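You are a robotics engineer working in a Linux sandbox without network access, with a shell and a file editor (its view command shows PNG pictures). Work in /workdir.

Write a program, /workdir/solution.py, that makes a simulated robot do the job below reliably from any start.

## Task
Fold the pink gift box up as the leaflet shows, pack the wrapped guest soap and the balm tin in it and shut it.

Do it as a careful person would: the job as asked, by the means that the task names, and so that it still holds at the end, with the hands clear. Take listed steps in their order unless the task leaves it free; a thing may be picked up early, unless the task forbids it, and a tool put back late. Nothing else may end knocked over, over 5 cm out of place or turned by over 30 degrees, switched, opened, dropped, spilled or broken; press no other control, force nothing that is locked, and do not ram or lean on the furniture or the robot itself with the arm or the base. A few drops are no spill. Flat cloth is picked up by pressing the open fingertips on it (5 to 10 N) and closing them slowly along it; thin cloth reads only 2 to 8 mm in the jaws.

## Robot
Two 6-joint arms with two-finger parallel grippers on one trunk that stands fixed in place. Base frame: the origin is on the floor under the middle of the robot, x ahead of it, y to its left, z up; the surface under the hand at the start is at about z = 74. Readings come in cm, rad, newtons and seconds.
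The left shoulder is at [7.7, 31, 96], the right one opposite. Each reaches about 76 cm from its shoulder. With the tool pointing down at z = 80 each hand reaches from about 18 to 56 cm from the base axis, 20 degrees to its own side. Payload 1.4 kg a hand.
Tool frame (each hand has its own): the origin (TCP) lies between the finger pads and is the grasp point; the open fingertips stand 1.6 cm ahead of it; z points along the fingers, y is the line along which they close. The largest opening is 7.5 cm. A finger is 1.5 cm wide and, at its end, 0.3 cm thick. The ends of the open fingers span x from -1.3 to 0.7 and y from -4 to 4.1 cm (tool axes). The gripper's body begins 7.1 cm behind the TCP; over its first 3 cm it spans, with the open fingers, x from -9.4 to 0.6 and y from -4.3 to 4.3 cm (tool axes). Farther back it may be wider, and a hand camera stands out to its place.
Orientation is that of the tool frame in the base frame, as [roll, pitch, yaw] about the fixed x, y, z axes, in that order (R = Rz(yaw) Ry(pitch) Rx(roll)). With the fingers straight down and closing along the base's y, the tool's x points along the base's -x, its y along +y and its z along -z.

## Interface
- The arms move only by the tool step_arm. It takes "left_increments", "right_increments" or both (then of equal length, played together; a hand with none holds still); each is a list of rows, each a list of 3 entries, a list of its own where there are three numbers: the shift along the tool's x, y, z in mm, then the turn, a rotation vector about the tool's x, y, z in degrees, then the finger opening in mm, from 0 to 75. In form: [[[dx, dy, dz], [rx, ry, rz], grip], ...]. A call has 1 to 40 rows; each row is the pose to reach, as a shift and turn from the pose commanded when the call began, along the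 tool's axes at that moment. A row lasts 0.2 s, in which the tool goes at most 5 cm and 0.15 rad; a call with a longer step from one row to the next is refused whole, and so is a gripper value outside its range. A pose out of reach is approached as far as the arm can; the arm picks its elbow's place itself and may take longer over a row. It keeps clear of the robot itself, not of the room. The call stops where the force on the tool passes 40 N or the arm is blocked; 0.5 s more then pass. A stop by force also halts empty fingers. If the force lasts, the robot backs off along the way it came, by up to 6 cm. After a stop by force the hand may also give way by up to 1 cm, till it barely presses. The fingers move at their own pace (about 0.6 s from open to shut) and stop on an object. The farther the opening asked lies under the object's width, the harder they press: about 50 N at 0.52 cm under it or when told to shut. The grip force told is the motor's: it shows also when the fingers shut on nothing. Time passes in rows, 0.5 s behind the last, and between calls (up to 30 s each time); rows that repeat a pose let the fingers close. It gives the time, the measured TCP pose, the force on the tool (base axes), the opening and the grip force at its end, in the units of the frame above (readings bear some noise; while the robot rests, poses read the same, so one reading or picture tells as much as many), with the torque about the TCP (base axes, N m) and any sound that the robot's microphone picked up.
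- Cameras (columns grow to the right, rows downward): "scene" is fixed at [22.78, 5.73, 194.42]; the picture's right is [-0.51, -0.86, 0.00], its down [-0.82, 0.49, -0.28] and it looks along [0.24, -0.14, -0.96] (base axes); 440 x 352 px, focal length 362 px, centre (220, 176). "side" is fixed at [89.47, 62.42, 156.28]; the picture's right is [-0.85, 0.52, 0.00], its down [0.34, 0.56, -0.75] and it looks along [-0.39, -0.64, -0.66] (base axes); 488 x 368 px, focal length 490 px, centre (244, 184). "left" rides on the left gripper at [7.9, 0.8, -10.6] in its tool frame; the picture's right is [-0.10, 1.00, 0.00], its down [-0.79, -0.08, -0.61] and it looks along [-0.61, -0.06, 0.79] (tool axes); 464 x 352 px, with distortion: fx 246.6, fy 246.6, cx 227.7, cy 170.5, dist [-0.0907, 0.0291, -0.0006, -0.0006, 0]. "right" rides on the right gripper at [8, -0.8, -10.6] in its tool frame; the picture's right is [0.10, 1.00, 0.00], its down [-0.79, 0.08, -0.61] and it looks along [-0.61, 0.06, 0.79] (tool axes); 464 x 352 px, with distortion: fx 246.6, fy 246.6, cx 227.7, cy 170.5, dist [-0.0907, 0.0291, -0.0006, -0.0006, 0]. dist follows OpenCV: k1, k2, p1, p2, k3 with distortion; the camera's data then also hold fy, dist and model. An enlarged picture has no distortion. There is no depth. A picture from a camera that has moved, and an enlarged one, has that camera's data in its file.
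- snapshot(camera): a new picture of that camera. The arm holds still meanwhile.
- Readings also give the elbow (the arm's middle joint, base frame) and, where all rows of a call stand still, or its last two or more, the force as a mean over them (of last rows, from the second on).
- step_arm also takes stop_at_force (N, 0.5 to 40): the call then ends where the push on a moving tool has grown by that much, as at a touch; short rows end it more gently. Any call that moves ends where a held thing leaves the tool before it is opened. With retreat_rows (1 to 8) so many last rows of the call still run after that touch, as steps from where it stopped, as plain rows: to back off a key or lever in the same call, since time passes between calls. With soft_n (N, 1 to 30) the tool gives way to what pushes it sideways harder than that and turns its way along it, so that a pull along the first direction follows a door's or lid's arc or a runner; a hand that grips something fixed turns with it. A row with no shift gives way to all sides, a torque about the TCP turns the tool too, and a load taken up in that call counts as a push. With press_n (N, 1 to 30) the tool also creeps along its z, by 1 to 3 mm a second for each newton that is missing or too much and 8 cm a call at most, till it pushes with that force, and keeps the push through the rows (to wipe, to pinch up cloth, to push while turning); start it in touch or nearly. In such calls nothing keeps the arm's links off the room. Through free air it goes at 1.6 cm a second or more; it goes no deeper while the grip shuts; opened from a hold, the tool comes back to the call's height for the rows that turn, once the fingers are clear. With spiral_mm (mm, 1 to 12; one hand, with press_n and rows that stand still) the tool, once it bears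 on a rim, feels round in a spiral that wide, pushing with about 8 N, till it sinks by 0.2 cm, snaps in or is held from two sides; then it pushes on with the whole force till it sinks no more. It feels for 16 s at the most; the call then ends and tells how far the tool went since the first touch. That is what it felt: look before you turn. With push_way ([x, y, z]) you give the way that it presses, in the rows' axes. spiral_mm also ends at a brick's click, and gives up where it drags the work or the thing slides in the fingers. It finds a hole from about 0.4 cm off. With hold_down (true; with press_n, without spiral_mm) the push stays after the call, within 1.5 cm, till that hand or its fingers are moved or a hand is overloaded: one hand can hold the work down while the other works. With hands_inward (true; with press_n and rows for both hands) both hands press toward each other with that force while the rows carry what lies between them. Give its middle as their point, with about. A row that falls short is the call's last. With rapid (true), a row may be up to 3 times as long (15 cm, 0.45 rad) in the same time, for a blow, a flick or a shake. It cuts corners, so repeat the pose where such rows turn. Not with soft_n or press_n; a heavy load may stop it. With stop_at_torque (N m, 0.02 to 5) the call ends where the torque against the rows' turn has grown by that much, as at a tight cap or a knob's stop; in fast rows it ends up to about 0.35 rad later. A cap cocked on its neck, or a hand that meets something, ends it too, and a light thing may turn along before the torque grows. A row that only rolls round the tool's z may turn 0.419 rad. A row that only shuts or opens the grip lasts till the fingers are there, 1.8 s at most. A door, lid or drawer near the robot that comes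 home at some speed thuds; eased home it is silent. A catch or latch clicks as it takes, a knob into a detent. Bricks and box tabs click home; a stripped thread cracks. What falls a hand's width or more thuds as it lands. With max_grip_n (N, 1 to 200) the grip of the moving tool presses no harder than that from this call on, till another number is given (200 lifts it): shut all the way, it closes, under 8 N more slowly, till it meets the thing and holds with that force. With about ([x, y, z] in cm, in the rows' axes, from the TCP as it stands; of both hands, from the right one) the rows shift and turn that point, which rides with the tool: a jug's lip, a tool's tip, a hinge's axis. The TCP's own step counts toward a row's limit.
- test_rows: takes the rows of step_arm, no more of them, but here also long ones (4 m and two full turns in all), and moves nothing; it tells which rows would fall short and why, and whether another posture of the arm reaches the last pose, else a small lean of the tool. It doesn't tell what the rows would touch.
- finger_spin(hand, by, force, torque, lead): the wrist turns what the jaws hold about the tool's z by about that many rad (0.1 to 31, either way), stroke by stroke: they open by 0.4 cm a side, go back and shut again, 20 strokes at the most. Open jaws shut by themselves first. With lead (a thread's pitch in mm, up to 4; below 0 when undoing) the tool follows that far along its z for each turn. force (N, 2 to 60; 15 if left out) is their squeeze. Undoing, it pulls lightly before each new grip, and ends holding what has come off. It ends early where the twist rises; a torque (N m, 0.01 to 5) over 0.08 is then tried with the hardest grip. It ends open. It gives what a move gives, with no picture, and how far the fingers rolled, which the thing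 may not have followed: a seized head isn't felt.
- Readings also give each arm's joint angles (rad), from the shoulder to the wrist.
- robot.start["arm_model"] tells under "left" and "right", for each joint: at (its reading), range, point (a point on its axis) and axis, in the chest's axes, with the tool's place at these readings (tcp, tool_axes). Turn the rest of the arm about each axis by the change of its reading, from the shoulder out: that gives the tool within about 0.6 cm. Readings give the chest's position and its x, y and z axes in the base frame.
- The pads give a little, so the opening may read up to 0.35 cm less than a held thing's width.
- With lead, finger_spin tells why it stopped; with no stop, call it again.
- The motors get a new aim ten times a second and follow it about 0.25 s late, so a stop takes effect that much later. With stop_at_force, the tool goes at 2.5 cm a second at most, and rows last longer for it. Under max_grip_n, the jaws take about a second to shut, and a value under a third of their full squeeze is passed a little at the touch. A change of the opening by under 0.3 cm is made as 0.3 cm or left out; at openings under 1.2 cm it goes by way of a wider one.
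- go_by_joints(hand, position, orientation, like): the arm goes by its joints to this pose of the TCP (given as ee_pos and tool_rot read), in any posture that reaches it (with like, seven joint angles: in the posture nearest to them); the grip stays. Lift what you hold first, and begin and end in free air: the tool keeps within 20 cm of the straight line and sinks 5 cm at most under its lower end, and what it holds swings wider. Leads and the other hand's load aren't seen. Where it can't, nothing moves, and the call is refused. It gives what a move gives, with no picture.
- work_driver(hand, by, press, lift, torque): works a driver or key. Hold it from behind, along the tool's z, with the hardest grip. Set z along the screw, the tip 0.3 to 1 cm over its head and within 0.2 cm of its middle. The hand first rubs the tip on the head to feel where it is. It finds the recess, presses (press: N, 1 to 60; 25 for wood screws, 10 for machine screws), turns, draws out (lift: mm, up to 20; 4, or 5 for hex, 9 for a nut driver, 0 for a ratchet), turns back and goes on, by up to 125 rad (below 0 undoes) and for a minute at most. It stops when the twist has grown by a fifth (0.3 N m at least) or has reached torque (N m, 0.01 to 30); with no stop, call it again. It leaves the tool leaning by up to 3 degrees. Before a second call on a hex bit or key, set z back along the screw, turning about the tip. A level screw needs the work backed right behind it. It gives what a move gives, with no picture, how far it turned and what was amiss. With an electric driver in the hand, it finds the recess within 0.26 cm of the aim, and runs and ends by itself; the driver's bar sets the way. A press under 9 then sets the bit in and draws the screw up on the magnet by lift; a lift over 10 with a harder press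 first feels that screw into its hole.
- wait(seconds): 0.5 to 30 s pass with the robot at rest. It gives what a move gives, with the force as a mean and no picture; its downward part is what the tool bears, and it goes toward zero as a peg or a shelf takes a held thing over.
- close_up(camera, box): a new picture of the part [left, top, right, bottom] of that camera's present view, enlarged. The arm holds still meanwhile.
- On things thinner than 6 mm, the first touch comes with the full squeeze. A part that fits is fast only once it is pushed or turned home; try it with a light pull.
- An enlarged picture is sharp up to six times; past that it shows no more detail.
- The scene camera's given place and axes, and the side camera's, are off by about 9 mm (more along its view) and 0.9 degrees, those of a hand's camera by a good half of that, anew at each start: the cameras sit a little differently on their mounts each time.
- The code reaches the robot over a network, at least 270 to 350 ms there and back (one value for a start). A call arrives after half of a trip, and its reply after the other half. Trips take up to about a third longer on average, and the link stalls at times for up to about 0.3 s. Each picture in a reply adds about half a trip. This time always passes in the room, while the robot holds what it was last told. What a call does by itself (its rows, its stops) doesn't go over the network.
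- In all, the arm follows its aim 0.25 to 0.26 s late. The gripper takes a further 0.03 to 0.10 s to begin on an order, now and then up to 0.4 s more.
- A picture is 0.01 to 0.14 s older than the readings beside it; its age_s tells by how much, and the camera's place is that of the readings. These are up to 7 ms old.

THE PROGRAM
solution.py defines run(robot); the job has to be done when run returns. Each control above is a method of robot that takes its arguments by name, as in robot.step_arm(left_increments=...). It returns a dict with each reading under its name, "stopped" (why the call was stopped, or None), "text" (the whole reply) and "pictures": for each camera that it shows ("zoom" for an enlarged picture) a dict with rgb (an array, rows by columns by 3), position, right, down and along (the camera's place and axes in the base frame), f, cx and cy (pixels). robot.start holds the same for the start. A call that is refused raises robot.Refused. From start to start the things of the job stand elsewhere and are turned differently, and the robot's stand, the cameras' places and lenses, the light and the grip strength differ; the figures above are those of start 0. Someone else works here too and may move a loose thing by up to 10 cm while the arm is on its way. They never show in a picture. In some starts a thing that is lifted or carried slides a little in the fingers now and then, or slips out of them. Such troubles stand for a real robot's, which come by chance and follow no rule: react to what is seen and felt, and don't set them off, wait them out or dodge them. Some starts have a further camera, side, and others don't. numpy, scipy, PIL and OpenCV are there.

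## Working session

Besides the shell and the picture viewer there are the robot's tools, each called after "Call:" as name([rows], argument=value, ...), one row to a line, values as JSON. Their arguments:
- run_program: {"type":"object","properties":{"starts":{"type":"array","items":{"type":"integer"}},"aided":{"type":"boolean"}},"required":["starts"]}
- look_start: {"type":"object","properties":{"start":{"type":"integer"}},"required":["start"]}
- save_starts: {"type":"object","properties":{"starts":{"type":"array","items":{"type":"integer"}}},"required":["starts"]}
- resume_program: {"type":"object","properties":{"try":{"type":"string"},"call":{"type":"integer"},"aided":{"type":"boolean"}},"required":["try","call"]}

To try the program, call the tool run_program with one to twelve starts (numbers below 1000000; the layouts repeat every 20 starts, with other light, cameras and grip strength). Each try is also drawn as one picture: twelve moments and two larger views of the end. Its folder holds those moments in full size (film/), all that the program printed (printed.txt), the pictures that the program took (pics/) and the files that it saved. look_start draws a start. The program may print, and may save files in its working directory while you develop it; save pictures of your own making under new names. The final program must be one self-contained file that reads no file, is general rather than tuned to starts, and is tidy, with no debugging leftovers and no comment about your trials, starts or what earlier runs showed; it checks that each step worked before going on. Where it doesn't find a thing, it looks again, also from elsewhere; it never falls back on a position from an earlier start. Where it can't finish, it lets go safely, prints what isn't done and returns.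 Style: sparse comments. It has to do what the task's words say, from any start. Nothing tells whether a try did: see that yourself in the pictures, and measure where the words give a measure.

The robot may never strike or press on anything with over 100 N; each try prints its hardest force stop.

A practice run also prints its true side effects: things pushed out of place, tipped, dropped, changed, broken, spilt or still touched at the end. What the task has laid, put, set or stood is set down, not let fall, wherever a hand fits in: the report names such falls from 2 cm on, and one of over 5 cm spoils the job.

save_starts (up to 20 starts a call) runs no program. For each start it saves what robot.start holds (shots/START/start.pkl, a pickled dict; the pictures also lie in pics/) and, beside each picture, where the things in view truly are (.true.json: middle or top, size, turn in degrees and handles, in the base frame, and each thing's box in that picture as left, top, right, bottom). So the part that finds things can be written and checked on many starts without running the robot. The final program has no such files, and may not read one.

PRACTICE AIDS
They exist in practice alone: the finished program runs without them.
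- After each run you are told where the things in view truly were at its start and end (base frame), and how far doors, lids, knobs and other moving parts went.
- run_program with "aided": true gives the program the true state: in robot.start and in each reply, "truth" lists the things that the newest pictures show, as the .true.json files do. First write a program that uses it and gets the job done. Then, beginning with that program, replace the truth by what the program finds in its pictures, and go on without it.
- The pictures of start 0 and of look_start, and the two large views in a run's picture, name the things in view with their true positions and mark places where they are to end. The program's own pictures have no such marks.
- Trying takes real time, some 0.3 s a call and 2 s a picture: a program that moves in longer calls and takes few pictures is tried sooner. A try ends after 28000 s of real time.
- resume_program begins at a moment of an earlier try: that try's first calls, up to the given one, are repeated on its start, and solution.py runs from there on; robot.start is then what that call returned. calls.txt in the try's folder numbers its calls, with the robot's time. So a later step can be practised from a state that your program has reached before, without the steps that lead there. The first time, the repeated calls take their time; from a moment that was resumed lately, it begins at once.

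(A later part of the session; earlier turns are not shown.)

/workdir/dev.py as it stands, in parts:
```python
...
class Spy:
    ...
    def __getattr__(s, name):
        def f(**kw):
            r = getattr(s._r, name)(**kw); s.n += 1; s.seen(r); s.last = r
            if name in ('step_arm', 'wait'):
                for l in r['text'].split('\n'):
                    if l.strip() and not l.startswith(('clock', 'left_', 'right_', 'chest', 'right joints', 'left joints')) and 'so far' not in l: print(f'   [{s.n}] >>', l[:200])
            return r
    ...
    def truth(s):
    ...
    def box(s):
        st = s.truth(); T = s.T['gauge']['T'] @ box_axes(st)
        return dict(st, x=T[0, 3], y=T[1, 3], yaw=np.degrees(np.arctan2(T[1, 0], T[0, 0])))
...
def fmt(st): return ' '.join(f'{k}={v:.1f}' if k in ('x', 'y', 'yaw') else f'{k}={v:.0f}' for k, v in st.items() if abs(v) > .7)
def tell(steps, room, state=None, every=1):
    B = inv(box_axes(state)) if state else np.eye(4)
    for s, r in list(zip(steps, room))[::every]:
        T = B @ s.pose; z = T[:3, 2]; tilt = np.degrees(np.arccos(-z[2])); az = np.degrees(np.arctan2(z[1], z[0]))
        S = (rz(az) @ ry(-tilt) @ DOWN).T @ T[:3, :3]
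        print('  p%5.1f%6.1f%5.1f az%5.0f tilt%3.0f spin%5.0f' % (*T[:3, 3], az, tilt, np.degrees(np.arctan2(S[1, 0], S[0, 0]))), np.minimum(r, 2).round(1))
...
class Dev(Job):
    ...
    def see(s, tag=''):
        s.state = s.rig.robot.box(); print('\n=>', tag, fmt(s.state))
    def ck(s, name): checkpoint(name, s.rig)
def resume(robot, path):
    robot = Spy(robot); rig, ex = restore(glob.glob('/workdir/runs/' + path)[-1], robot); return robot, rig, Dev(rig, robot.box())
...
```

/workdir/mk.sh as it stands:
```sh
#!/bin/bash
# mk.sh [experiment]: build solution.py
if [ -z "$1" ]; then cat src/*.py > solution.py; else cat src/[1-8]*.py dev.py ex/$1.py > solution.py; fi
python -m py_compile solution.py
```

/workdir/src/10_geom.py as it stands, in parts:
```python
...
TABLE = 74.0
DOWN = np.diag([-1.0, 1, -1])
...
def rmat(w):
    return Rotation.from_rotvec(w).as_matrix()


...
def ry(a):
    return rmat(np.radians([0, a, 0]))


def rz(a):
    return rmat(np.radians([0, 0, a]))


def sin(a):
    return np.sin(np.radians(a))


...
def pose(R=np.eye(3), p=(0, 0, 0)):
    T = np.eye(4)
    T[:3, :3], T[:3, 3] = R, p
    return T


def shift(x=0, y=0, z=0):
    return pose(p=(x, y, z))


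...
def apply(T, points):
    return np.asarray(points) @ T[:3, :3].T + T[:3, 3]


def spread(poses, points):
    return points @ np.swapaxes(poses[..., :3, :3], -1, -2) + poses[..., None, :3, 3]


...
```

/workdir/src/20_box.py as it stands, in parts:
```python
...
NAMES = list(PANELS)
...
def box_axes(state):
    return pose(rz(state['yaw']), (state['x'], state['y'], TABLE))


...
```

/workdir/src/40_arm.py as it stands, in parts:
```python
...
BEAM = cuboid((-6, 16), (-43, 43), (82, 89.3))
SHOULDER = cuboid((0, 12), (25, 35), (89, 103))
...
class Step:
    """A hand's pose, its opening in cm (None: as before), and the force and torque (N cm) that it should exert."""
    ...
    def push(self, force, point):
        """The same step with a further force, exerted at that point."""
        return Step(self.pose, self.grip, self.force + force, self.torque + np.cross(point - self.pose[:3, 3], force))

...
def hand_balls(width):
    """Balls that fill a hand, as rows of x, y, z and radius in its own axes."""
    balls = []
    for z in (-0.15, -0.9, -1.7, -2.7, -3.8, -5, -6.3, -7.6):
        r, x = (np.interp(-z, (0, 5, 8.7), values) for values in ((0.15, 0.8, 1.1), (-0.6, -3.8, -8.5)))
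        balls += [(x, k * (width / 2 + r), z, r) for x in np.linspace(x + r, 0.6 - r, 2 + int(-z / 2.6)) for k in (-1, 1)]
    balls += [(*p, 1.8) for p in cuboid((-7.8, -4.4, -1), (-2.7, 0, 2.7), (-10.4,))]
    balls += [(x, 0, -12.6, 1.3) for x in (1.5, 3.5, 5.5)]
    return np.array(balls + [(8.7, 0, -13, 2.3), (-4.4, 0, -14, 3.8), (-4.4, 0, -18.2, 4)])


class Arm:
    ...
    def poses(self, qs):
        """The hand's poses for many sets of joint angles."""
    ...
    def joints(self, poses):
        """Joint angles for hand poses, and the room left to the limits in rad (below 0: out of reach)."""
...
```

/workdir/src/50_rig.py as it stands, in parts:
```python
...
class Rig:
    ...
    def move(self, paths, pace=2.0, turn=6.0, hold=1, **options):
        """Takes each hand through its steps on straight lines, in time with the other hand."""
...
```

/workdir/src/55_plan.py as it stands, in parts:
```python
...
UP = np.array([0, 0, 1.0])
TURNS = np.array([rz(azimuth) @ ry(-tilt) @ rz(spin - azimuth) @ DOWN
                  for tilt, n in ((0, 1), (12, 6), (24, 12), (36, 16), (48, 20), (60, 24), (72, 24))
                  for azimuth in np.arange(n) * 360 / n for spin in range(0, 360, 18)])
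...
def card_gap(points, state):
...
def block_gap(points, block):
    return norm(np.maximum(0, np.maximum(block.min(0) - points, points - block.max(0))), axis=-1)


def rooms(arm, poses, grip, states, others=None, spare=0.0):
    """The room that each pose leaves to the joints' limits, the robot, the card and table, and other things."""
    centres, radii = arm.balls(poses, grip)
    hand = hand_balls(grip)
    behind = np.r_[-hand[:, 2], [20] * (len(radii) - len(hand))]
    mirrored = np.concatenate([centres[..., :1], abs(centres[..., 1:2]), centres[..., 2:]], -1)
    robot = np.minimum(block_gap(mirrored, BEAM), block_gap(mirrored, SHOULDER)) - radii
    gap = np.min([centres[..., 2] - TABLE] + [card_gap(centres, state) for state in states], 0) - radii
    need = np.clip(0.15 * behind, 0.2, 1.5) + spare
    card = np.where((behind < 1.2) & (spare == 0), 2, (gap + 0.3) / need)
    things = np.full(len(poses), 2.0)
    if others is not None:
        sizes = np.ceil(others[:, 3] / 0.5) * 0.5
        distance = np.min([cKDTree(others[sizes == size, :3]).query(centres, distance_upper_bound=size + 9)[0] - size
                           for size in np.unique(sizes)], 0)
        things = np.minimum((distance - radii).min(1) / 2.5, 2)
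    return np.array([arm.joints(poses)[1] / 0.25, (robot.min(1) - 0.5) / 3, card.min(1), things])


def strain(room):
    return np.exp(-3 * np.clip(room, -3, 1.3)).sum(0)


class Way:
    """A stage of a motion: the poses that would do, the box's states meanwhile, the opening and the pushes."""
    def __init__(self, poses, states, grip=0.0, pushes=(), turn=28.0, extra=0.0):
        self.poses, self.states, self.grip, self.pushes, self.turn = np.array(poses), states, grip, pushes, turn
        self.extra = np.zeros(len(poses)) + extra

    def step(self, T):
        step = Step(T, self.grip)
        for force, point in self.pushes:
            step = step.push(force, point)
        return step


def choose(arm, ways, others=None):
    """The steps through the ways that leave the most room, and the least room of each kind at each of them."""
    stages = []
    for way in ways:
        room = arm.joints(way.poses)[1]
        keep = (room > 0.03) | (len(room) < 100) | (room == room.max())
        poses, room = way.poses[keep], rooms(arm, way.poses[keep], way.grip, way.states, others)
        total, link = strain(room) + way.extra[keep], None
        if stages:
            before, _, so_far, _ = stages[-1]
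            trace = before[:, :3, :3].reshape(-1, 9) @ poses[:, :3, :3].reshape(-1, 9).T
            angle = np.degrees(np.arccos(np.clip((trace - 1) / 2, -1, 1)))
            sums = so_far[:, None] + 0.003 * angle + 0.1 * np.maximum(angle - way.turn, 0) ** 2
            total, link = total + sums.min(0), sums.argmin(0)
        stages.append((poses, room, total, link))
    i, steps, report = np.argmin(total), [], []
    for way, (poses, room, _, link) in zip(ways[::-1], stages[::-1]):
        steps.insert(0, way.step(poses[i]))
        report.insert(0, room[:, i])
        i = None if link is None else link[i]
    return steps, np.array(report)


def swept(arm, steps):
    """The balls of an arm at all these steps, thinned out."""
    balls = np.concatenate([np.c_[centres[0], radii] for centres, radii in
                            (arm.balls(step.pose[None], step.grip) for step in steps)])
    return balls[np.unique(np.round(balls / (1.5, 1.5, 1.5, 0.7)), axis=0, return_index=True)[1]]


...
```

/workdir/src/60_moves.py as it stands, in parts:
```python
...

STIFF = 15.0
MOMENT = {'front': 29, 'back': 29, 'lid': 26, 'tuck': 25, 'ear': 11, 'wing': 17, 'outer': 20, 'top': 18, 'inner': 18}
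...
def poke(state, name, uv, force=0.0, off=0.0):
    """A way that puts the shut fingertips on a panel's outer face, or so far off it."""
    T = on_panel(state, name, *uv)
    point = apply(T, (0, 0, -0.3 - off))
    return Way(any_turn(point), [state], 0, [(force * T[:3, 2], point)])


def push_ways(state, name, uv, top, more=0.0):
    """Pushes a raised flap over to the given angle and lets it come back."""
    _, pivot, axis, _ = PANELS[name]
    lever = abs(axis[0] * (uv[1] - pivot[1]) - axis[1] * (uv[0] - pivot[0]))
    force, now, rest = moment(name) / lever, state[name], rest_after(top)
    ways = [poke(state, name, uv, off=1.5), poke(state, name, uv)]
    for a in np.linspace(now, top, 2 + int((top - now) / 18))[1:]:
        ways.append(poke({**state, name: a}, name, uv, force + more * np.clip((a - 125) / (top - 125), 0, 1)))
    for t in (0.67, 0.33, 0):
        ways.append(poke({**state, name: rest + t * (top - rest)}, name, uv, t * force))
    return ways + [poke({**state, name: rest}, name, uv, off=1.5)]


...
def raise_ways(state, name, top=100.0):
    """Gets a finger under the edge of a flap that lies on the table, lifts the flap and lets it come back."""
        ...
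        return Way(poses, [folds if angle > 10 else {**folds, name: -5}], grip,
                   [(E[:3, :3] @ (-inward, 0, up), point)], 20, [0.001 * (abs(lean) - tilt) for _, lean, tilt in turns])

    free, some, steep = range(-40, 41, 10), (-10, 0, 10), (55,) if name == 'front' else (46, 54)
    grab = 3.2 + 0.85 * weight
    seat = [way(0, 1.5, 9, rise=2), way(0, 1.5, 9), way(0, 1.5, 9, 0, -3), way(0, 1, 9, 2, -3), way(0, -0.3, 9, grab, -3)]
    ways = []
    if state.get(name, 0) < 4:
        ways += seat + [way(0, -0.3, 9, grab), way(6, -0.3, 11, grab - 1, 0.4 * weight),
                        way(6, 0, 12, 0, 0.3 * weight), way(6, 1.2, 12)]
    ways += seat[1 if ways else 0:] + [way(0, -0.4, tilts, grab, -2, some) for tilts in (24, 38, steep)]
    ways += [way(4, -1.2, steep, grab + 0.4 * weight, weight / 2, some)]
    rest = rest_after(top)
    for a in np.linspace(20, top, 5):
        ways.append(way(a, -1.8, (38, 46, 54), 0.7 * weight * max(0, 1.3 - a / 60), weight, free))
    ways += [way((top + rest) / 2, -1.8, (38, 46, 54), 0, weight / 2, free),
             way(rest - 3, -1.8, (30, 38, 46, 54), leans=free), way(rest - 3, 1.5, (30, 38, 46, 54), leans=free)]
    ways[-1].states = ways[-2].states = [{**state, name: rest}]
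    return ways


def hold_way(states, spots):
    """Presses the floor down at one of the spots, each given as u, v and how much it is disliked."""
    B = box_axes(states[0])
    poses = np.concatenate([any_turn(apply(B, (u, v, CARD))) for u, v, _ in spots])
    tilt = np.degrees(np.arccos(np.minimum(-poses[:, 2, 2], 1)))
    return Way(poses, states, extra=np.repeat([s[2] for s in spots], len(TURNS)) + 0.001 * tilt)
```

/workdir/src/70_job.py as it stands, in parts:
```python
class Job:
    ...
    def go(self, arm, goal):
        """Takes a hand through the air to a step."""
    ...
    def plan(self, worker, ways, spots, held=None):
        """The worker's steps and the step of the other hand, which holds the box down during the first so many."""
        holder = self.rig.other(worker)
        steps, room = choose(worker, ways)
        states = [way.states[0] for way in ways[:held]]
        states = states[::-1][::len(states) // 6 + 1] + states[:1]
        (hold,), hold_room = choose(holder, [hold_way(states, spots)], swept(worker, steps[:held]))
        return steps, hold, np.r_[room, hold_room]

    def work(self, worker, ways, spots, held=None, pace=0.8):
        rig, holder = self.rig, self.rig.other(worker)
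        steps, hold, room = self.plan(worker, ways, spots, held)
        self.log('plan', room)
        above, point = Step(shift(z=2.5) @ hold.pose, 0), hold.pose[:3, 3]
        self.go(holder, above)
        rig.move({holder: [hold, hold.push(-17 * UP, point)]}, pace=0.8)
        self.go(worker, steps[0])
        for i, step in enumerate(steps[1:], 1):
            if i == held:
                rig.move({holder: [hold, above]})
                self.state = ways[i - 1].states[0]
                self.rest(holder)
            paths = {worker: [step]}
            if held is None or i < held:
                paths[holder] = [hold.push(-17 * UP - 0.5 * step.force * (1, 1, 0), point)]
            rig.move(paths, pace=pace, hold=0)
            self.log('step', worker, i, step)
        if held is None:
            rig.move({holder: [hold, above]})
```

```bash
cd /workdir && python - <<'E'
s=open('src/55_plan.py').read()
a=s.index("def rooms("); b=s.index("def strain(")
s=s[:a]+'''def leading(arm, poses, force):
    """Roughly where the soft arm must be told to go so as to push with that force at these poses."""
    wrist = spread(poses, arm.wrist[None])[:, 0]
    turn = rmat(np.cross(poses[:, :3, 3] - wrist, force) / 1000)
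    told = poses.copy()
    told[:, :3, :3] = turn @ poses[:, :3, :3]
    told[:, :3, 3] = wrist + 0.2 * force - told[:, :3, :3] @ arm.wrist
    return told


def robot_room(arm, poses, grip, others):
    """The room that each pose leaves to the joints' limits, to the robot's trunk and to other things."""
    centres, radii = arm.balls(poses, grip)
    mirrored = np.concatenate([centres[..., :1], abs(centres[..., 1:2]), centres[..., 2:]], -1)
    trunk = np.minimum(block_gap(mirrored, BEAM), block_gap(mirrored, SHOULDER)) - radii
    things = np.full(len(poses), 2.0)
    if others is not None:
        sizes = np.ceil(others[:, 3] / 0.5) * 0.5
        distance = np.min([cKDTree(others[sizes == size, :3]).query(centres, distance_upper_bound=size + 10)[0] - size
                           for size in np.unique(sizes)], 0)
        things = np.minimum(((distance - radii).min(1) - 0.5) / 2.5, 2)
    return np.array([arm.joints(poses)[1] / 0.25, (trunk.min(1) - 0.5) / 3, things])


def rooms(arm, poses, grip, states, others=None, spare=0.0, force=0 * UP):
    """As robot_room, and also the room to the card and the table."""
    room = robot_room(arm, poses, grip, others)
    if norm(force) > 1:
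        room = np.minimum(room, robot_room(arm, leading(arm, poses, force), grip, others))
    centres, radii = arm.balls(poses, grip)
    hand = hand_balls(grip)
    behind = np.r_[-hand[:, 2], [20] * (len(radii) - len(hand))]
    gap = np.min([centres[..., 2] - TABLE] + [card_gap(centres, state) for state in states], 0) - radii
    card = (gap + 0.3) / (np.clip(0.15 * behind, 0.2, 1.5) + spare)
    return np.r_[room, [card[:, (behind > 1.2) | (spare > 0)].min(1)]]


'''+s[b:]
s=s.replace('''        self.extra = np.zeros(len(poses)) + extra
''','''        self.force = sum((force for force, _ in pushes), 0 * UP)
        self.extra = extra + 0.004 * norm(np.cross(self.poses[:, :3, 2], self.force), axis=1)
''')
s=s.replace("poses, room = way.poses[keep], rooms(arm, way.poses[keep], way.grip, way.states, others)","poses, room = way.poses[keep], rooms(arm, way.poses[keep], way.grip, way.states, others, force=way.force)")
s=s.replace('''    balls = np.concatenate([np.c_[centres[0], radii] for centres, radii in
                            (arm.balls(step.pose[None], step.grip) for step in steps)])
''','''    balls = []
    for step in steps:
        centres, radii = arm.balls(np.r_[step.pose[None], leading(arm, step.pose[None], step.force)], step.grip)
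        balls += [np.c_[c, radii] for c in centres]
    balls = np.concatenate(balls)
''')
open('src/55_plan.py','w').write(s)
s=open('src/60_moves.py').read()
s=s.replace("return Way(poses, states, extra=np.repeat([s[2] for s in spots], len(TURNS)) + 0.001 * tilt)","return Way(poses, states, 0, [(-HOLD * UP, None)], extra=np.repeat([s[2] for s in spots], len(TURNS)))")
s=s.replace("    tilt = np.degrees(np.arccos(np.minimum(-poses[:, 2, 2], 1)))\n","")
s=s.replace("STIFF = 15.0","HOLD = 17.0")
s=s.replace('''    ways = [poke(state, name, uv, off=1.5), poke(state, name, uv)]
    for a in np.linspace(now, top, 2 + int((top - now) / 18))[1:]:
        ways.append(poke({**state, name: a}, name, uv, force + more * np.clip((a - 125) / (top - 125), 0, 1)))
''','''    ways = [poke(state, name, uv, off=1.2), poke(state, name, uv)]
    for a in np.linspace(now, top, 2 + int((top - now) / 18))[1:]:
        load = min(1, 0.15 + (a - now) / (15 + 0.6 * now))
        ways.append(poke({**state, name: a}, name, uv, load * force + more * np.clip((a - 125) / (top - 125), 0, 1)))
''')
s=s.replace("way(6, -0.3, 11, grab - 1, 0.4 * weight)","way(7, -0.3, 11, grab - 1, 0.55 * weight)").replace("way(6, 0, 12, 0, 0.3 * weight), way(6, 1.2, 12)","way(7, 0, 12, 0, 0.25 * weight), way(7, 1.2, 12)")
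s=s.replace("np.linspace(20, top, 5)","np.arange(20, top + 1, 20)")
open('src/60_moves.py','w').write(s)
s=open('src/55_plan.py').read()
s=s.replace("step = step.push(force, point)","step = step.push(force, T[:3, 3] if point is None else point)")
open('src/55_plan.py','w').write(s)
s=open('src/70_job.py').read()
s=s.replace('''        states = [way.states[0] for way in ways[:held]]
        states = states[::-1][::len(states) // 6 + 1] + states[:1]
''','''        states = list({tuple(round(way.states[0].get(name, 0) / 25) for name in NAMES): way.states[0]
                       for way in sorted(ways[:held], key=lambda way: sum(way.states[0].values()))}.values())
''')
s=s.replace('''        above, point = Step(shift(z=2.5) @ hold.pose, 0), hold.pose[:3, 3]
''','''        above, touch = Step(shift(z=2.5) @ hold.pose, 0), Step(hold.pose, 0)
''').replace("[hold, hold.push(-17 * UP, point)]","[touch, hold]").replace("[hold, above]","[touch, above]")
s=s.replace("paths[holder] = [hold.push(-17 * UP - 0.5 * step.force * (1, 1, 0), point)]","""level = step.force * (1, 1, 0)
                paths[holder] = [hold.push(-level * max(0, 1 - 6 / (norm(level) + 1e-6)), hold.pose[:3, 3])]""")
open('src/70_job.py','w').write(s)
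s=open('dev.py').read()
s=s.replace("print(f'   [{s.n}] >>', l[:200])","print(f' [{s.n}]>>', l.replace('out of reach, approached as far as the arm can','OOR').replace('; the commanded pose is now the measured one','')[:110])")
open('dev.py','w').write(s)
E
cat > ex/e17.py <<'E'
def run(robot):
    robot,rig,job=resume(robot,'015_start4/ck_drag.pkl'); L,R=rig.arms
    st=job.state; grip=6
    ways=raise_ways(st,'front',60); steps,hold,room=job.plan(L,ways,[(u,v,0) for u in (-1,1) for v in (-3,0)]); tell([hold,steps[0]],room[[-1,0]],st)
    point=hold.pose[:3,3]; above=Step(shift(z=2.5)@hold.pose,0); job.go(R,above); rig.move({R:[Step(hold.pose,0),hold]},pace=.8)
    job.go(L,steps[0]); job.ck('hold')
    def attempt(v,tilt,down,grab,slow):
        st=robot.box(); E=box_axes(st)@shift(-12.45,v)@pose(rz(180)); out=[]
        def S(x,z,t,i=0,up=0):
            p=apply(E,(x,0,z)); return Step(pose(E[:3,:3]@ry(t)@rz(-90)@DOWN,p)@shift(y=-grip/2),grip).push(E[:3,:3]@(-i,0,up),p)
        def M(*ss,pace=.8):
            rig.move({L:list(ss)},pace=pace,hold=0); out.append('%.1f'%robot.truth()['front'])
        M(S(1.5,1,9),S(1.5,.05,9),S(1.5,.05,9,0,-3),S(1,.05,9,2,-3),S(-.3,.05,9,6,-3))
        M(S(-.3,.05,9,6),S(-.3,.8,11,6,2.5))
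        M(S(0,.8,11,0,1),S(1.2,.8,11),S(1.5,.05,tilt),S(1.5,.05,tilt,0,-down))
        if slow: M(S(1,.05,tilt,.6*down,-down),S(-.8,.05,tilt,.6*down+1,-down),pace=.2)
        M(S(-.3,.05,tilt,grab,-down),pace=.8)
        M(S(-.4,.05,30,7,-2)); M(S(-.4,.1,55,7,-2)); M(S(-.6,.2,55,8,-1))
        M(S(0,.3,55),S(2,1,40),S(2,1,9))
        print((v,tilt,down,grab,slow),' '.join(out),fmt(robot.box())[:24])
    for v in (-3,3,-5):
      for a in ((9,3,7,0),(9,3,7,1),(9,1.5,5,1),(4,3,7,1),(15,3,7,1),(9,3,10,1)):
        attempt(v,*a)
E
./mk.sh e17
```

```text
(no output)
```

Call:
resume_program(try="015_start4", call=45, aided=true)

```text
start 4: the program ran to its end; ended at 446 s after 162 calls; force stops 0; side effects: gift box is still touched; picture: runs/037_start4/film.png
truly, at the start (base frame, cm): pink gift box middle [32.2, -17.3, 74.1], turned -93.0 degrees; wrapped guest soap middle [43.8, 26.1, 75.4], turned -95.0 degrees; pink gift box inside top [32.6, -17.4, 74.3], turned -93.0 degrees; balm tin middle [43.0, 16.8, 75.3], turned -95.0 degrees; pink gift box back wall middle [41.2, -17.8, 74.1], turned to -0.0 degrees (shut 90.0, open 0.0); pink gift box left inner wall middle [33.1, 2.3, 74.1], turned to 0.0 degrees (shut 90.0, open 0.0); pink gift box left wall top middle [32.9, -1.4, 74.1], turned to 0.0 degrees (shut 90.0, open 0.0); pink gift box left back ear middle [41.6, -6.8, 74.1], turned to 0.0 degrees (shut 90.0, open 0.0); pink gift box left outer wall middle [32.7, -5.1, 74.1], turned to -0.0 degrees (shut 90.0, open 0.0); pink gift box front wall middle [23.1, -16.9, 74.1], turned to -0.0 degrees (shut 90.0, open 0.0); pink gift box right back ear middle [40.5, -28.8, 74.1], turned to 0.0 degrees (shut 90.0, open 0.0);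 pink gift box right outer wall middle [31.6, -29.6, 74.1], turned to -0.0 degrees (shut 90.0, open 0.0); pink gift box lid middle [50.1, -18.2, 74.1], turned to -0.0 degrees (shut 90.0, open 0.0); pink gift box left front ear middle [23.8, -5.9, 74.1], turned to -0.0 degrees (shut 90.0, open 0.0); pink gift box left lid wing middle [50.6, -8.0, 74.1], turned to 0.0 degrees (shut 90.0, open 0.0); bamboo tray middle [43.4, 22.0, 74.6], turned -95.0 degrees
truly, at the end (base frame, cm): pink gift box middle [37.1, -18.0, 74.1], turned -179.0 degrees; wrapped guest soap middle [43.8, 26.1, 75.4], turned -95.0 degrees; pink gift box inside top [37.2, -18.4, 74.3], turned -179.0 degrees; balm tin middle [43.0, 16.8, 75.3], turned -95.0 degrees; pink gift box front wall middle [36.9, -9.0, 74.2], turned to 1.1 degrees (shut 90.0, open 0.0); pink gift box right front ear middle [25.9, -9.4, 74.2], turned to 0.1 degrees (shut 90.0, open 0.0); pink gift box back wall middle [37.4, -27.1, 74.1], turned to 0.0 degrees (shut 90.0, open 0.0); pink gift box right outer wall middle [24.9, -18.3, 74.2], turned to 0.0 degrees (shut 90.0, open 0.0); pink gift box left outer wall middle [49.4, -17.7, 74.2], turned to 0.2 degrees (shut 90.0, open 0.0); pink gift box right back ear middle [26.4, -27.2, 74.2], turned to 0.1 degrees (shut 90.0, open 0.0); pink gift box left back ear middle [48.4, -26.7, 74.2], turned to 0.2 degrees (shut 90.0, open 0.0); pink gift box left front ear middle [47.9, -8.8, 74.2], turned to 0.0 degrees (shut 90.0, open 0.0); pink gift box right wall top middle [21.2, -18.4, 74.2], turned to -0.1 degrees (shut 90.0, open 0.0); pink gift box lid middle [37.6, -36.0, 74.1], turned to -0.0 degrees (shut 90.0, open 0.0); pink gift box left wall top middle [53.1, -17.6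, 74.2], turned to -0.1 degrees (shut 90.0, open 0.0); pink gift box right inner wall middle [17.5, -18.5, 74.1], turned to -0.1 degrees (shut 90.0, open 0.0)
truly, parts that move: pink gift box back wall turns from 90 (shut) to 0 (open) degrees: -0 at the start, -0 to -0 on the way, 0 at the end; pink gift box left inner wall turns from 90 (shut) to 0 (open) degrees: 0 at the start, 0 to 0 on the way, -0 at the end; pink gift box left wall top turns from 90 (shut) to 0 (open) degrees: 0 at the start, -0.1 to 0 on the way, -0.1 at the end; pink gift box left back ear turns from 90 (shut) to 0 (open) degrees: 0 at the start, 0 to 0.2 on the way, 0.2 at the end; pink gift box left outer wall turns from 90 (shut) to 0 (open) degrees: -0 at the start, -0 to 0.2 on the way, 0.2 at the end; pink gift box front wall turns from 90 (shut) to 0 (open) degrees: -0 at the start, -0 to 9.1 on the way, 1.1 at the end; pink gift box right back ear turns from 90 (shut) to 0 (open) degrees: 0 at the start, 0 to 0.1 on the way, 0.1 at the end; pink gift box right outer wall turns from 90 (shut) to 0 (open) degrees: -0 at the start, -0 to 0.1 on the way, 0 at the end
  p  1.0   0.0  0.3 az  178 tilt 24 spin  108 [2.  2.  1.2 2. ]
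  p-11.0  -3.5  2.5 az   -0 tilt  9 spin  -90 [2. 2. 2. 2.]
## checkpoint hold call 48 t=104
(-3, 9, 3, 7, 0) 0.0 5.5 0.5 0.1 0.8 1.3 1.3 1.3 x=37.6 y=-17.2 yaw=-88.6
(-3, 9, 3, 7, 1) 1.2 5.9 0.3 0.3 0.3 0.9 1.5 1.5 1.3 x=37.7 y=-17.2 yaw=-88.4
(-3, 9, 1.5, 5, 1) 1.2 5.2 0.5 0.4 0.5 1.3 5.6 8.6 1.0 x=37.7 y=-17.2 yaw=-88.4
(-3, 4, 3, 7, 1) 1.0 5.8 0.3 0.3 0.3 1.3 6.0 8.5 1.0 x=37.7 y=-17.2 yaw=-88.4
(-3, 15, 3, 7, 1) 0.9 5.0 0.4 0.3 0.3 0.8 1.4 1.4 1.3 x=37.7 y=-17.2 yaw=-88.3
(-3, 9, 3, 10, 1) 1.3 5.8 0.4 0.4 0.5 1.3 6.0 7.6 1.0 x=37.7 y=-17.2 yaw=-88.2
(3, 9, 3, 7, 0) 1.0 6.4 0.0 -0.0 0.6 1.2 1.2 1.2 x=37.7 y=-17.3 yaw=-88.4
(3, 9, 3, 7, 1) 1.0 6.9 0.1 0.0 0.1 0.7 1.3 1.3 1.2 x=37.7 y=-17.3 yaw=-88.4
(3, 9, 1.5, 5, 1) 1.2 7.6 0.0 0.0 0.0 0.7 1.3 1.3 1.3 x=37.7 y=-17.3 yaw=-88.4
(3, 4, 3, 7, 1) 1.2 5.2 0.5 0.5 0.5 1.4 6.4 8.8 1.1 x=37.7 y=-17.3 yaw=-88.4
(3, 15, 3, 7, 1) 1.0 5.5 0.3 0.3 0.3 0.7 1.3 1.3 1.2 x=37.7 y=-17.3 yaw=-88.7
(3, 9, 3, 10, 1) 1.1 5.6 0.3 0.2 0.3 0.9 1.5 1.5 1.3 x=37.7 y=-17.4 yaw=-88.7
(-5, 9, 3, 7, 0) 1.1 5.3 0.5 0.5 1.3 4.0 4.0 1.1 x=37.7 y=-17.4 yaw=-88.4
(-5, 9, 3, 7, 1) 1.0 6.5 0.2 0.2 0.2 0.8 1.3 1.3 1.3 x=37.7 y=-17.4 yaw=-88.4
(-5, 9, 1.5, 5, 1) 1.2 5.6 0.9 0.6 0.6 1.4 5.6 9.1 1.1 x=37.7 y=-17.4 yaw=-88.3
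(-5, 4, 3, 7, 1) 1.0 6.3 0.5 0.4 0.4 1.4 6.2 8.1 1.1 x=37.7 y=-17.5 yaw=-88.2
(-5, 15, 3, 7, 1) 1.0 5.7 0.9 0.4 0.4 0.9 1.5 1.5 1.3 x=37.7 y=-17.5 yaw=-88.0
(-5, 9, 3, 10, 1) 1.2 5.7 0.6 0.5 0.5 1.4 5.8 8.4 1.1 x=37.7 y=-17.5 yaw=-87.9
```

```bash
cd /workdir
cat > ex/e17.py <<'E'
def run(robot):
    robot,rig,job=resume(robot,'015_start4/ck_drag.pkl'); L,R=rig.arms; grip=6
    for W,H,name,u,az,grab,spots in ((L,R,'front',-12.45,180,6.5,[(1,0,0)]),(R,L,'back',29.4,0,4.2,[(-2,0,0)])):
        job.see(); st=job.state
        ways=raise_ways(st,name,60); steps,hold,room=job.plan(W,ways,spots)
        flip=np.sign(((inv(box_axes(st)@pose(rz(az)))@steps[0].pose)[0,1]))*-1
        job.go(W,Step(shift(z=3)@steps[0].pose,6)); above=Step(shift(z=2.5)@hold.pose,0); job.go(H,above); rig.move({H:[Step(hold.pose,0),hold]},pace=.8)
        def attempt(v,tilt,roll):
            st=robot.box(); E=box_axes(st)@shift(u,v)@pose(rz(az)); out=[]
            def S(x,z,t,i=0,up=0):
                p=apply(E,(x,0,z)); return Step(pose(E[:3,:3]@ry(t)@rz(90*flip)@DOWN,p)@shift(y=flip*grip/2),grip).push(E[:3,:3]@(-i,0,up),p)
            def M(*ss,pace=.8):
                rig.move({W:list(ss)},pace=pace,hold=0); t=robot.truth(); out.append('%.1f'%(t['front']*1.19 if name=='front' else t['back']*4.15+t['lid']*2.96+t['tuck']*1.06))
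            M(S(1.5,1,tilt),S(-1.5,1,tilt),S(-1.5,.3,tilt,0,-3),S(-1.5,1,tilt),S(1.5,1,tilt))
            seat=[S(1.5,.05,tilt),S(1.5,.05,tilt,0,-2.5),S(1,.05,tilt,2,-2.5),S(-.3,.05,tilt,grab,-2.5)]
            M(*seat,S(-.4,.2,roll,grab,-2))
            M(S(-.2,.2,roll,0,-1),S(1.5,.4,roll),S(1.5,.4,tilt))
            M(*seat)
            M(S(-.4,.1,55 if name=='front' else 48,grab,-2),S(-.6,.2,55 if name=='front' else 48,grab+1,-1))
            M(S(0,.3,50),S(2,1,40),S(2,1,9))
            print((v,tilt,roll),' '.join(out),fmt(robot.box())[:24])
        for v in (-3,3):
          for a in ((4,42),(1,42),(4,30),(7,42)):
            attempt(v,*a)
        rig.move({H:[Step(hold.pose,0),above]})
E
./mk.sh e17
```

```text
(no output)
```

Call:
resume_program(try="015_start4", call=45, aided=true)

```text
start 4: the program ran to its end; ended at 407 s after 104 calls; force stops 1, the hardest at 40 N; side effects: none; picture: runs/038_start4/film.png
truly, at the start (base frame, cm): pink gift box middle [32.2, -17.3, 74.1], turned -93.0 degrees; wrapped guest soap middle [43.8, 26.1, 75.4], turned -95.0 degrees; pink gift box inside top [32.6, -17.4, 74.3], turned -93.0 degrees; balm tin middle [43.0, 16.8, 75.3], turned -95.0 degrees; pink gift box back wall middle [41.2, -17.8, 74.1], turned to -0.0 degrees (shut 90.0, open 0.0); pink gift box left inner wall middle [33.1, 2.3, 74.1], turned to 0.0 degrees (shut 90.0, open 0.0); pink gift box left wall top middle [32.9, -1.4, 74.1], turned to 0.0 degrees (shut 90.0, open 0.0); pink gift box left back ear middle [41.6, -6.8, 74.1], turned to 0.0 degrees (shut 90.0, open 0.0); pink gift box left outer wall middle [32.7, -5.1, 74.1], turned to -0.0 degrees (shut 90.0, open 0.0); pink gift box front wall middle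 [23.1, -16.9, 74.1], turned to -0.0 degrees (shut 90.0, open 0.0); pink gift box right back ear middle [40.5, -28.8, 74.1], turned to 0.0 degrees (shut 90.0, open 0.0); pink gift box right outer wall middle [31.6, -29.6, 74.1], turned to -0.0 degrees (shut 90.0, open 0.0); pink gift box lid middle [50.1, -18.2, 74.1], turned to -0.0 degrees (shut 90.0, open 0.0); pink gift box left front ear middle [23.8, -5.9, 74.1], turned to -0.0 degrees (shut 90.0, open 0.0); pink gift box left lid wing middle [50.6, -8.0, 74.1], turned to 0.0 degrees (shut 90.0, open 0.0); bamboo tray middle [43.4, 22.0, 74.6], turned -95.0 degrees
truly, at the end (base frame, cm): pink gift box middle [38.5, -13.1, 74.2], turned 180.0 degrees; wrapped guest soap middle [43.8, 26.1, 75.4], turned -95.0 degrees; pink gift box inside top [38.5, -13.5, 74.3], turned 180.0 degrees; balm tin middle [43.0, 16.8, 75.3], turned -95.0 degrees; pink gift box back wall middle [38.4, -22.2, 74.1], turned to -0.0 degrees (shut 90.0, open 0.0); pink gift box tuck flap middle [38.3, -39.6, 74.2], turned to -0.1 degrees (shut 90.0, open 0.0); pink gift box right back ear middle [27.4, -21.9, 74.2], turned to 0.3 degrees (shut 90.0, open 0.0); pink gift box lid middle [38.4, -31.1, 74.2], turned to 0.0 degrees (shut 90.0, open 0.0); pink gift box left back ear middle [49.4, -22.1, 74.2], turned to 0.3 degrees (shut 90.0, open 0.0); pink gift box right outer wall middle [26.3, -13.0, 74.2], turned to 0.0 degrees (shut 90.0, open 0.0); pink gift box right lid wing middle [28.2, -31.0, 74.2], turned to 0.2 degrees (shut 90.0, open 0.0); pink gift box left lid wing middle [48.6, -31.1, 74.2], turned to 0.1 degrees (shut 90.0, open 0.0); pink gift box left outer wall middle [50.8, -13.2, 74.2], turned to 0.0 degrees (shut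 90.0, open 0.0); pink gift box right wall top middle [22.5, -13.0, 74.2], turned to -0.1 degrees (shut 90.0, open 0.0); pink gift box front wall middle [38.6, -4.1, 74.2], turned to 0.1 degrees (shut 90.0, open 0.0); pink gift box right front ear middle [27.6, -4.1, 74.2], turned to 0.2 degrees (shut 90.0, open 0.0)
truly, parts that move: pink gift box back wall turns from 90 (shut) to 0 (open) degrees: -0 at the start, -0 to 0.1 on the way, -0 at the end; pink gift box left inner wall turns from 90 (shut) to 0 (open) degrees: 0 at the start, -0.1 to 0 on the way, -0 at the end; pink gift box left wall top turns from 90 (shut) to 0 (open) degrees: 0 at the start, -0.1 to 0 on the way, 0 at the end; pink gift box left back ear turns from 90 (shut) to 0 (open) degrees: 0 at the start, 0 to 0.3 on the way, 0.3 at the end; pink gift box left outer wall turns from 90 (shut) to 0 (open) degrees: -0 at the start, -0 to 0.2 on the way, 0 at the end; pink gift box front wall turns from 90 (shut) to 0 (open) degrees: -0 at the start, -0.1 to 9.9 on the way, 0.1 at the end; pink gift box right back ear turns from 90 (shut) to 0 (open) degrees: 0 at the start, 0 to 0.3 on the way, 0.3 at the end; pink gift box right outer wall turns from 90 (shut) to 0 (open) degrees: -0 at the start, -0 to 0.3 on the way, 0 at the end
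.4 0.0 0.0 0.0 1.4 -0.1 x=37.7 y=-17.9 yaw=-89.8
 [85]>> left hand OOR: row 5 (row 5: the arm can't take that pose from this posture; short by 0.9 cm and 0.0 rad)
 [86]>> left hand OOR: row 9 (row 9: the arm can't take that pose from this posture; short by 0.9 cm and 0.017 rad)
 [88]>> left hand OOR: row 6 (row 6: the arm can't take that pose from this posture; short by 1.2 cm and 0.035 rad)
(3, 4, 30) -0.1 -0.0 -0.0 -0.0 -0.0 -0.0 x=37.3 y=-22.8 yaw=-91.5
 [91]>> left hand OOR: row 5 (row 5: the arm can't take that pose from this posture; short by 0.6 cm and 0.0 rad)
 [92]>> left hand OOR: row 1 (row 1: the arm can't take that pose from this posture; short by 0.4 cm and 0.017 rad)
 [93]>> left hand OOR: row 15 (row 15: the arm can't take that pose from this posture; short by 0.5 cm and 0.105 rad)
 [94]>> left hand OOR: row 1 (row 1: the arm can't take that pose from this posture; short by 0.6 cm and 0.087 rad)
(3, 7, 42) -0.0 -0.0 -0.0 -0.0 -0.0 -0.0 x=37.4 y=-24.7 yaw=-93.5

=>  x=37.4 y=-24.7 yaw=-93.5
 [100]>> stopped in row 12 (left hand): the arm was blocked (hand on something outside)
 [102]>> right hand OOR: row 14 (row 14: joint 4 at its end (1 is at the shoulder); short by 0.3 cm and 0.052 rad)
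 [103]>> right hand OOR: row 4 (row 4: joint 4 at its end (1 is at the shoulder); short by 0.7 cm and 0.017 rad)
 [105]>> right hand OOR: row 8 (row 8: joint 4 at its end (1 is at the shoulder); short by 0.7 cm and 0.087 rad)
 [106]>> right hand OOR: row 1 (row 1: joint 4 at its end (1 is at the shoulder); short by 0.7 cm and 0.035 rad)
(-3, 4, 42) 0.0 0.3 0.3 0.3 0.3 0.3 x=38.0 y=-22.3 yaw=-95.0
 [111]>> right hand OOR: row 9 (row 9: joint 4 at its end (1 is at the shoulder); short by 1.0 cm and 0.035 rad)
 [112]>> right hand OOR: row 1 (row 1: joint 4 at its end (1 is at the shoulder); short by 0.4 cm and 0.07 rad)
(-3, 1, 42) 0.0 0.1 0.1 0.1 0.1 0.1 x=38.1 y=-22.1 yaw=-95.0
 [117]>> right hand OOR: row 9 (row 9: joint 4 at its end (1 is at the shoulder); short by 0.8 cm and 0.052 rad)
 [118]>> right hand OOR: row 3 (row 3: joint 4 at its end (1 is at the shoulder); short by 0.9 cm and 0.017 rad)
(-3, 4, 30) 0.0 0.0 0.0 0.0 0.0 0.0 x=39.3 y=-18.5 yaw=-102.
(-3, 7, 42) 0.0 0.0 0.0 0.0 0.4 0.0 x=40.1 y=-16.7 yaw=-105.
(3, 4, 42) 0.0 0.0 0.0 0.0 0.0 0.0 x=40.1 y=-15.8 yaw=-101.
(3, 1, 42) 0.0 0.0 0.0 0.1 -0.1 -0.1 x=39.9 y=-14.8 yaw=-97.8
(3, 4, 30) 0.0 0.0 0.0 0.0 0.3 0.3 x=39.5 y=-13.7 yaw=-93.9
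(3, 7, 42) 0.0 0.0 0.0 0.0 0.2 0.2 x=39.0 y=-12.7 yaw=-89.6
```

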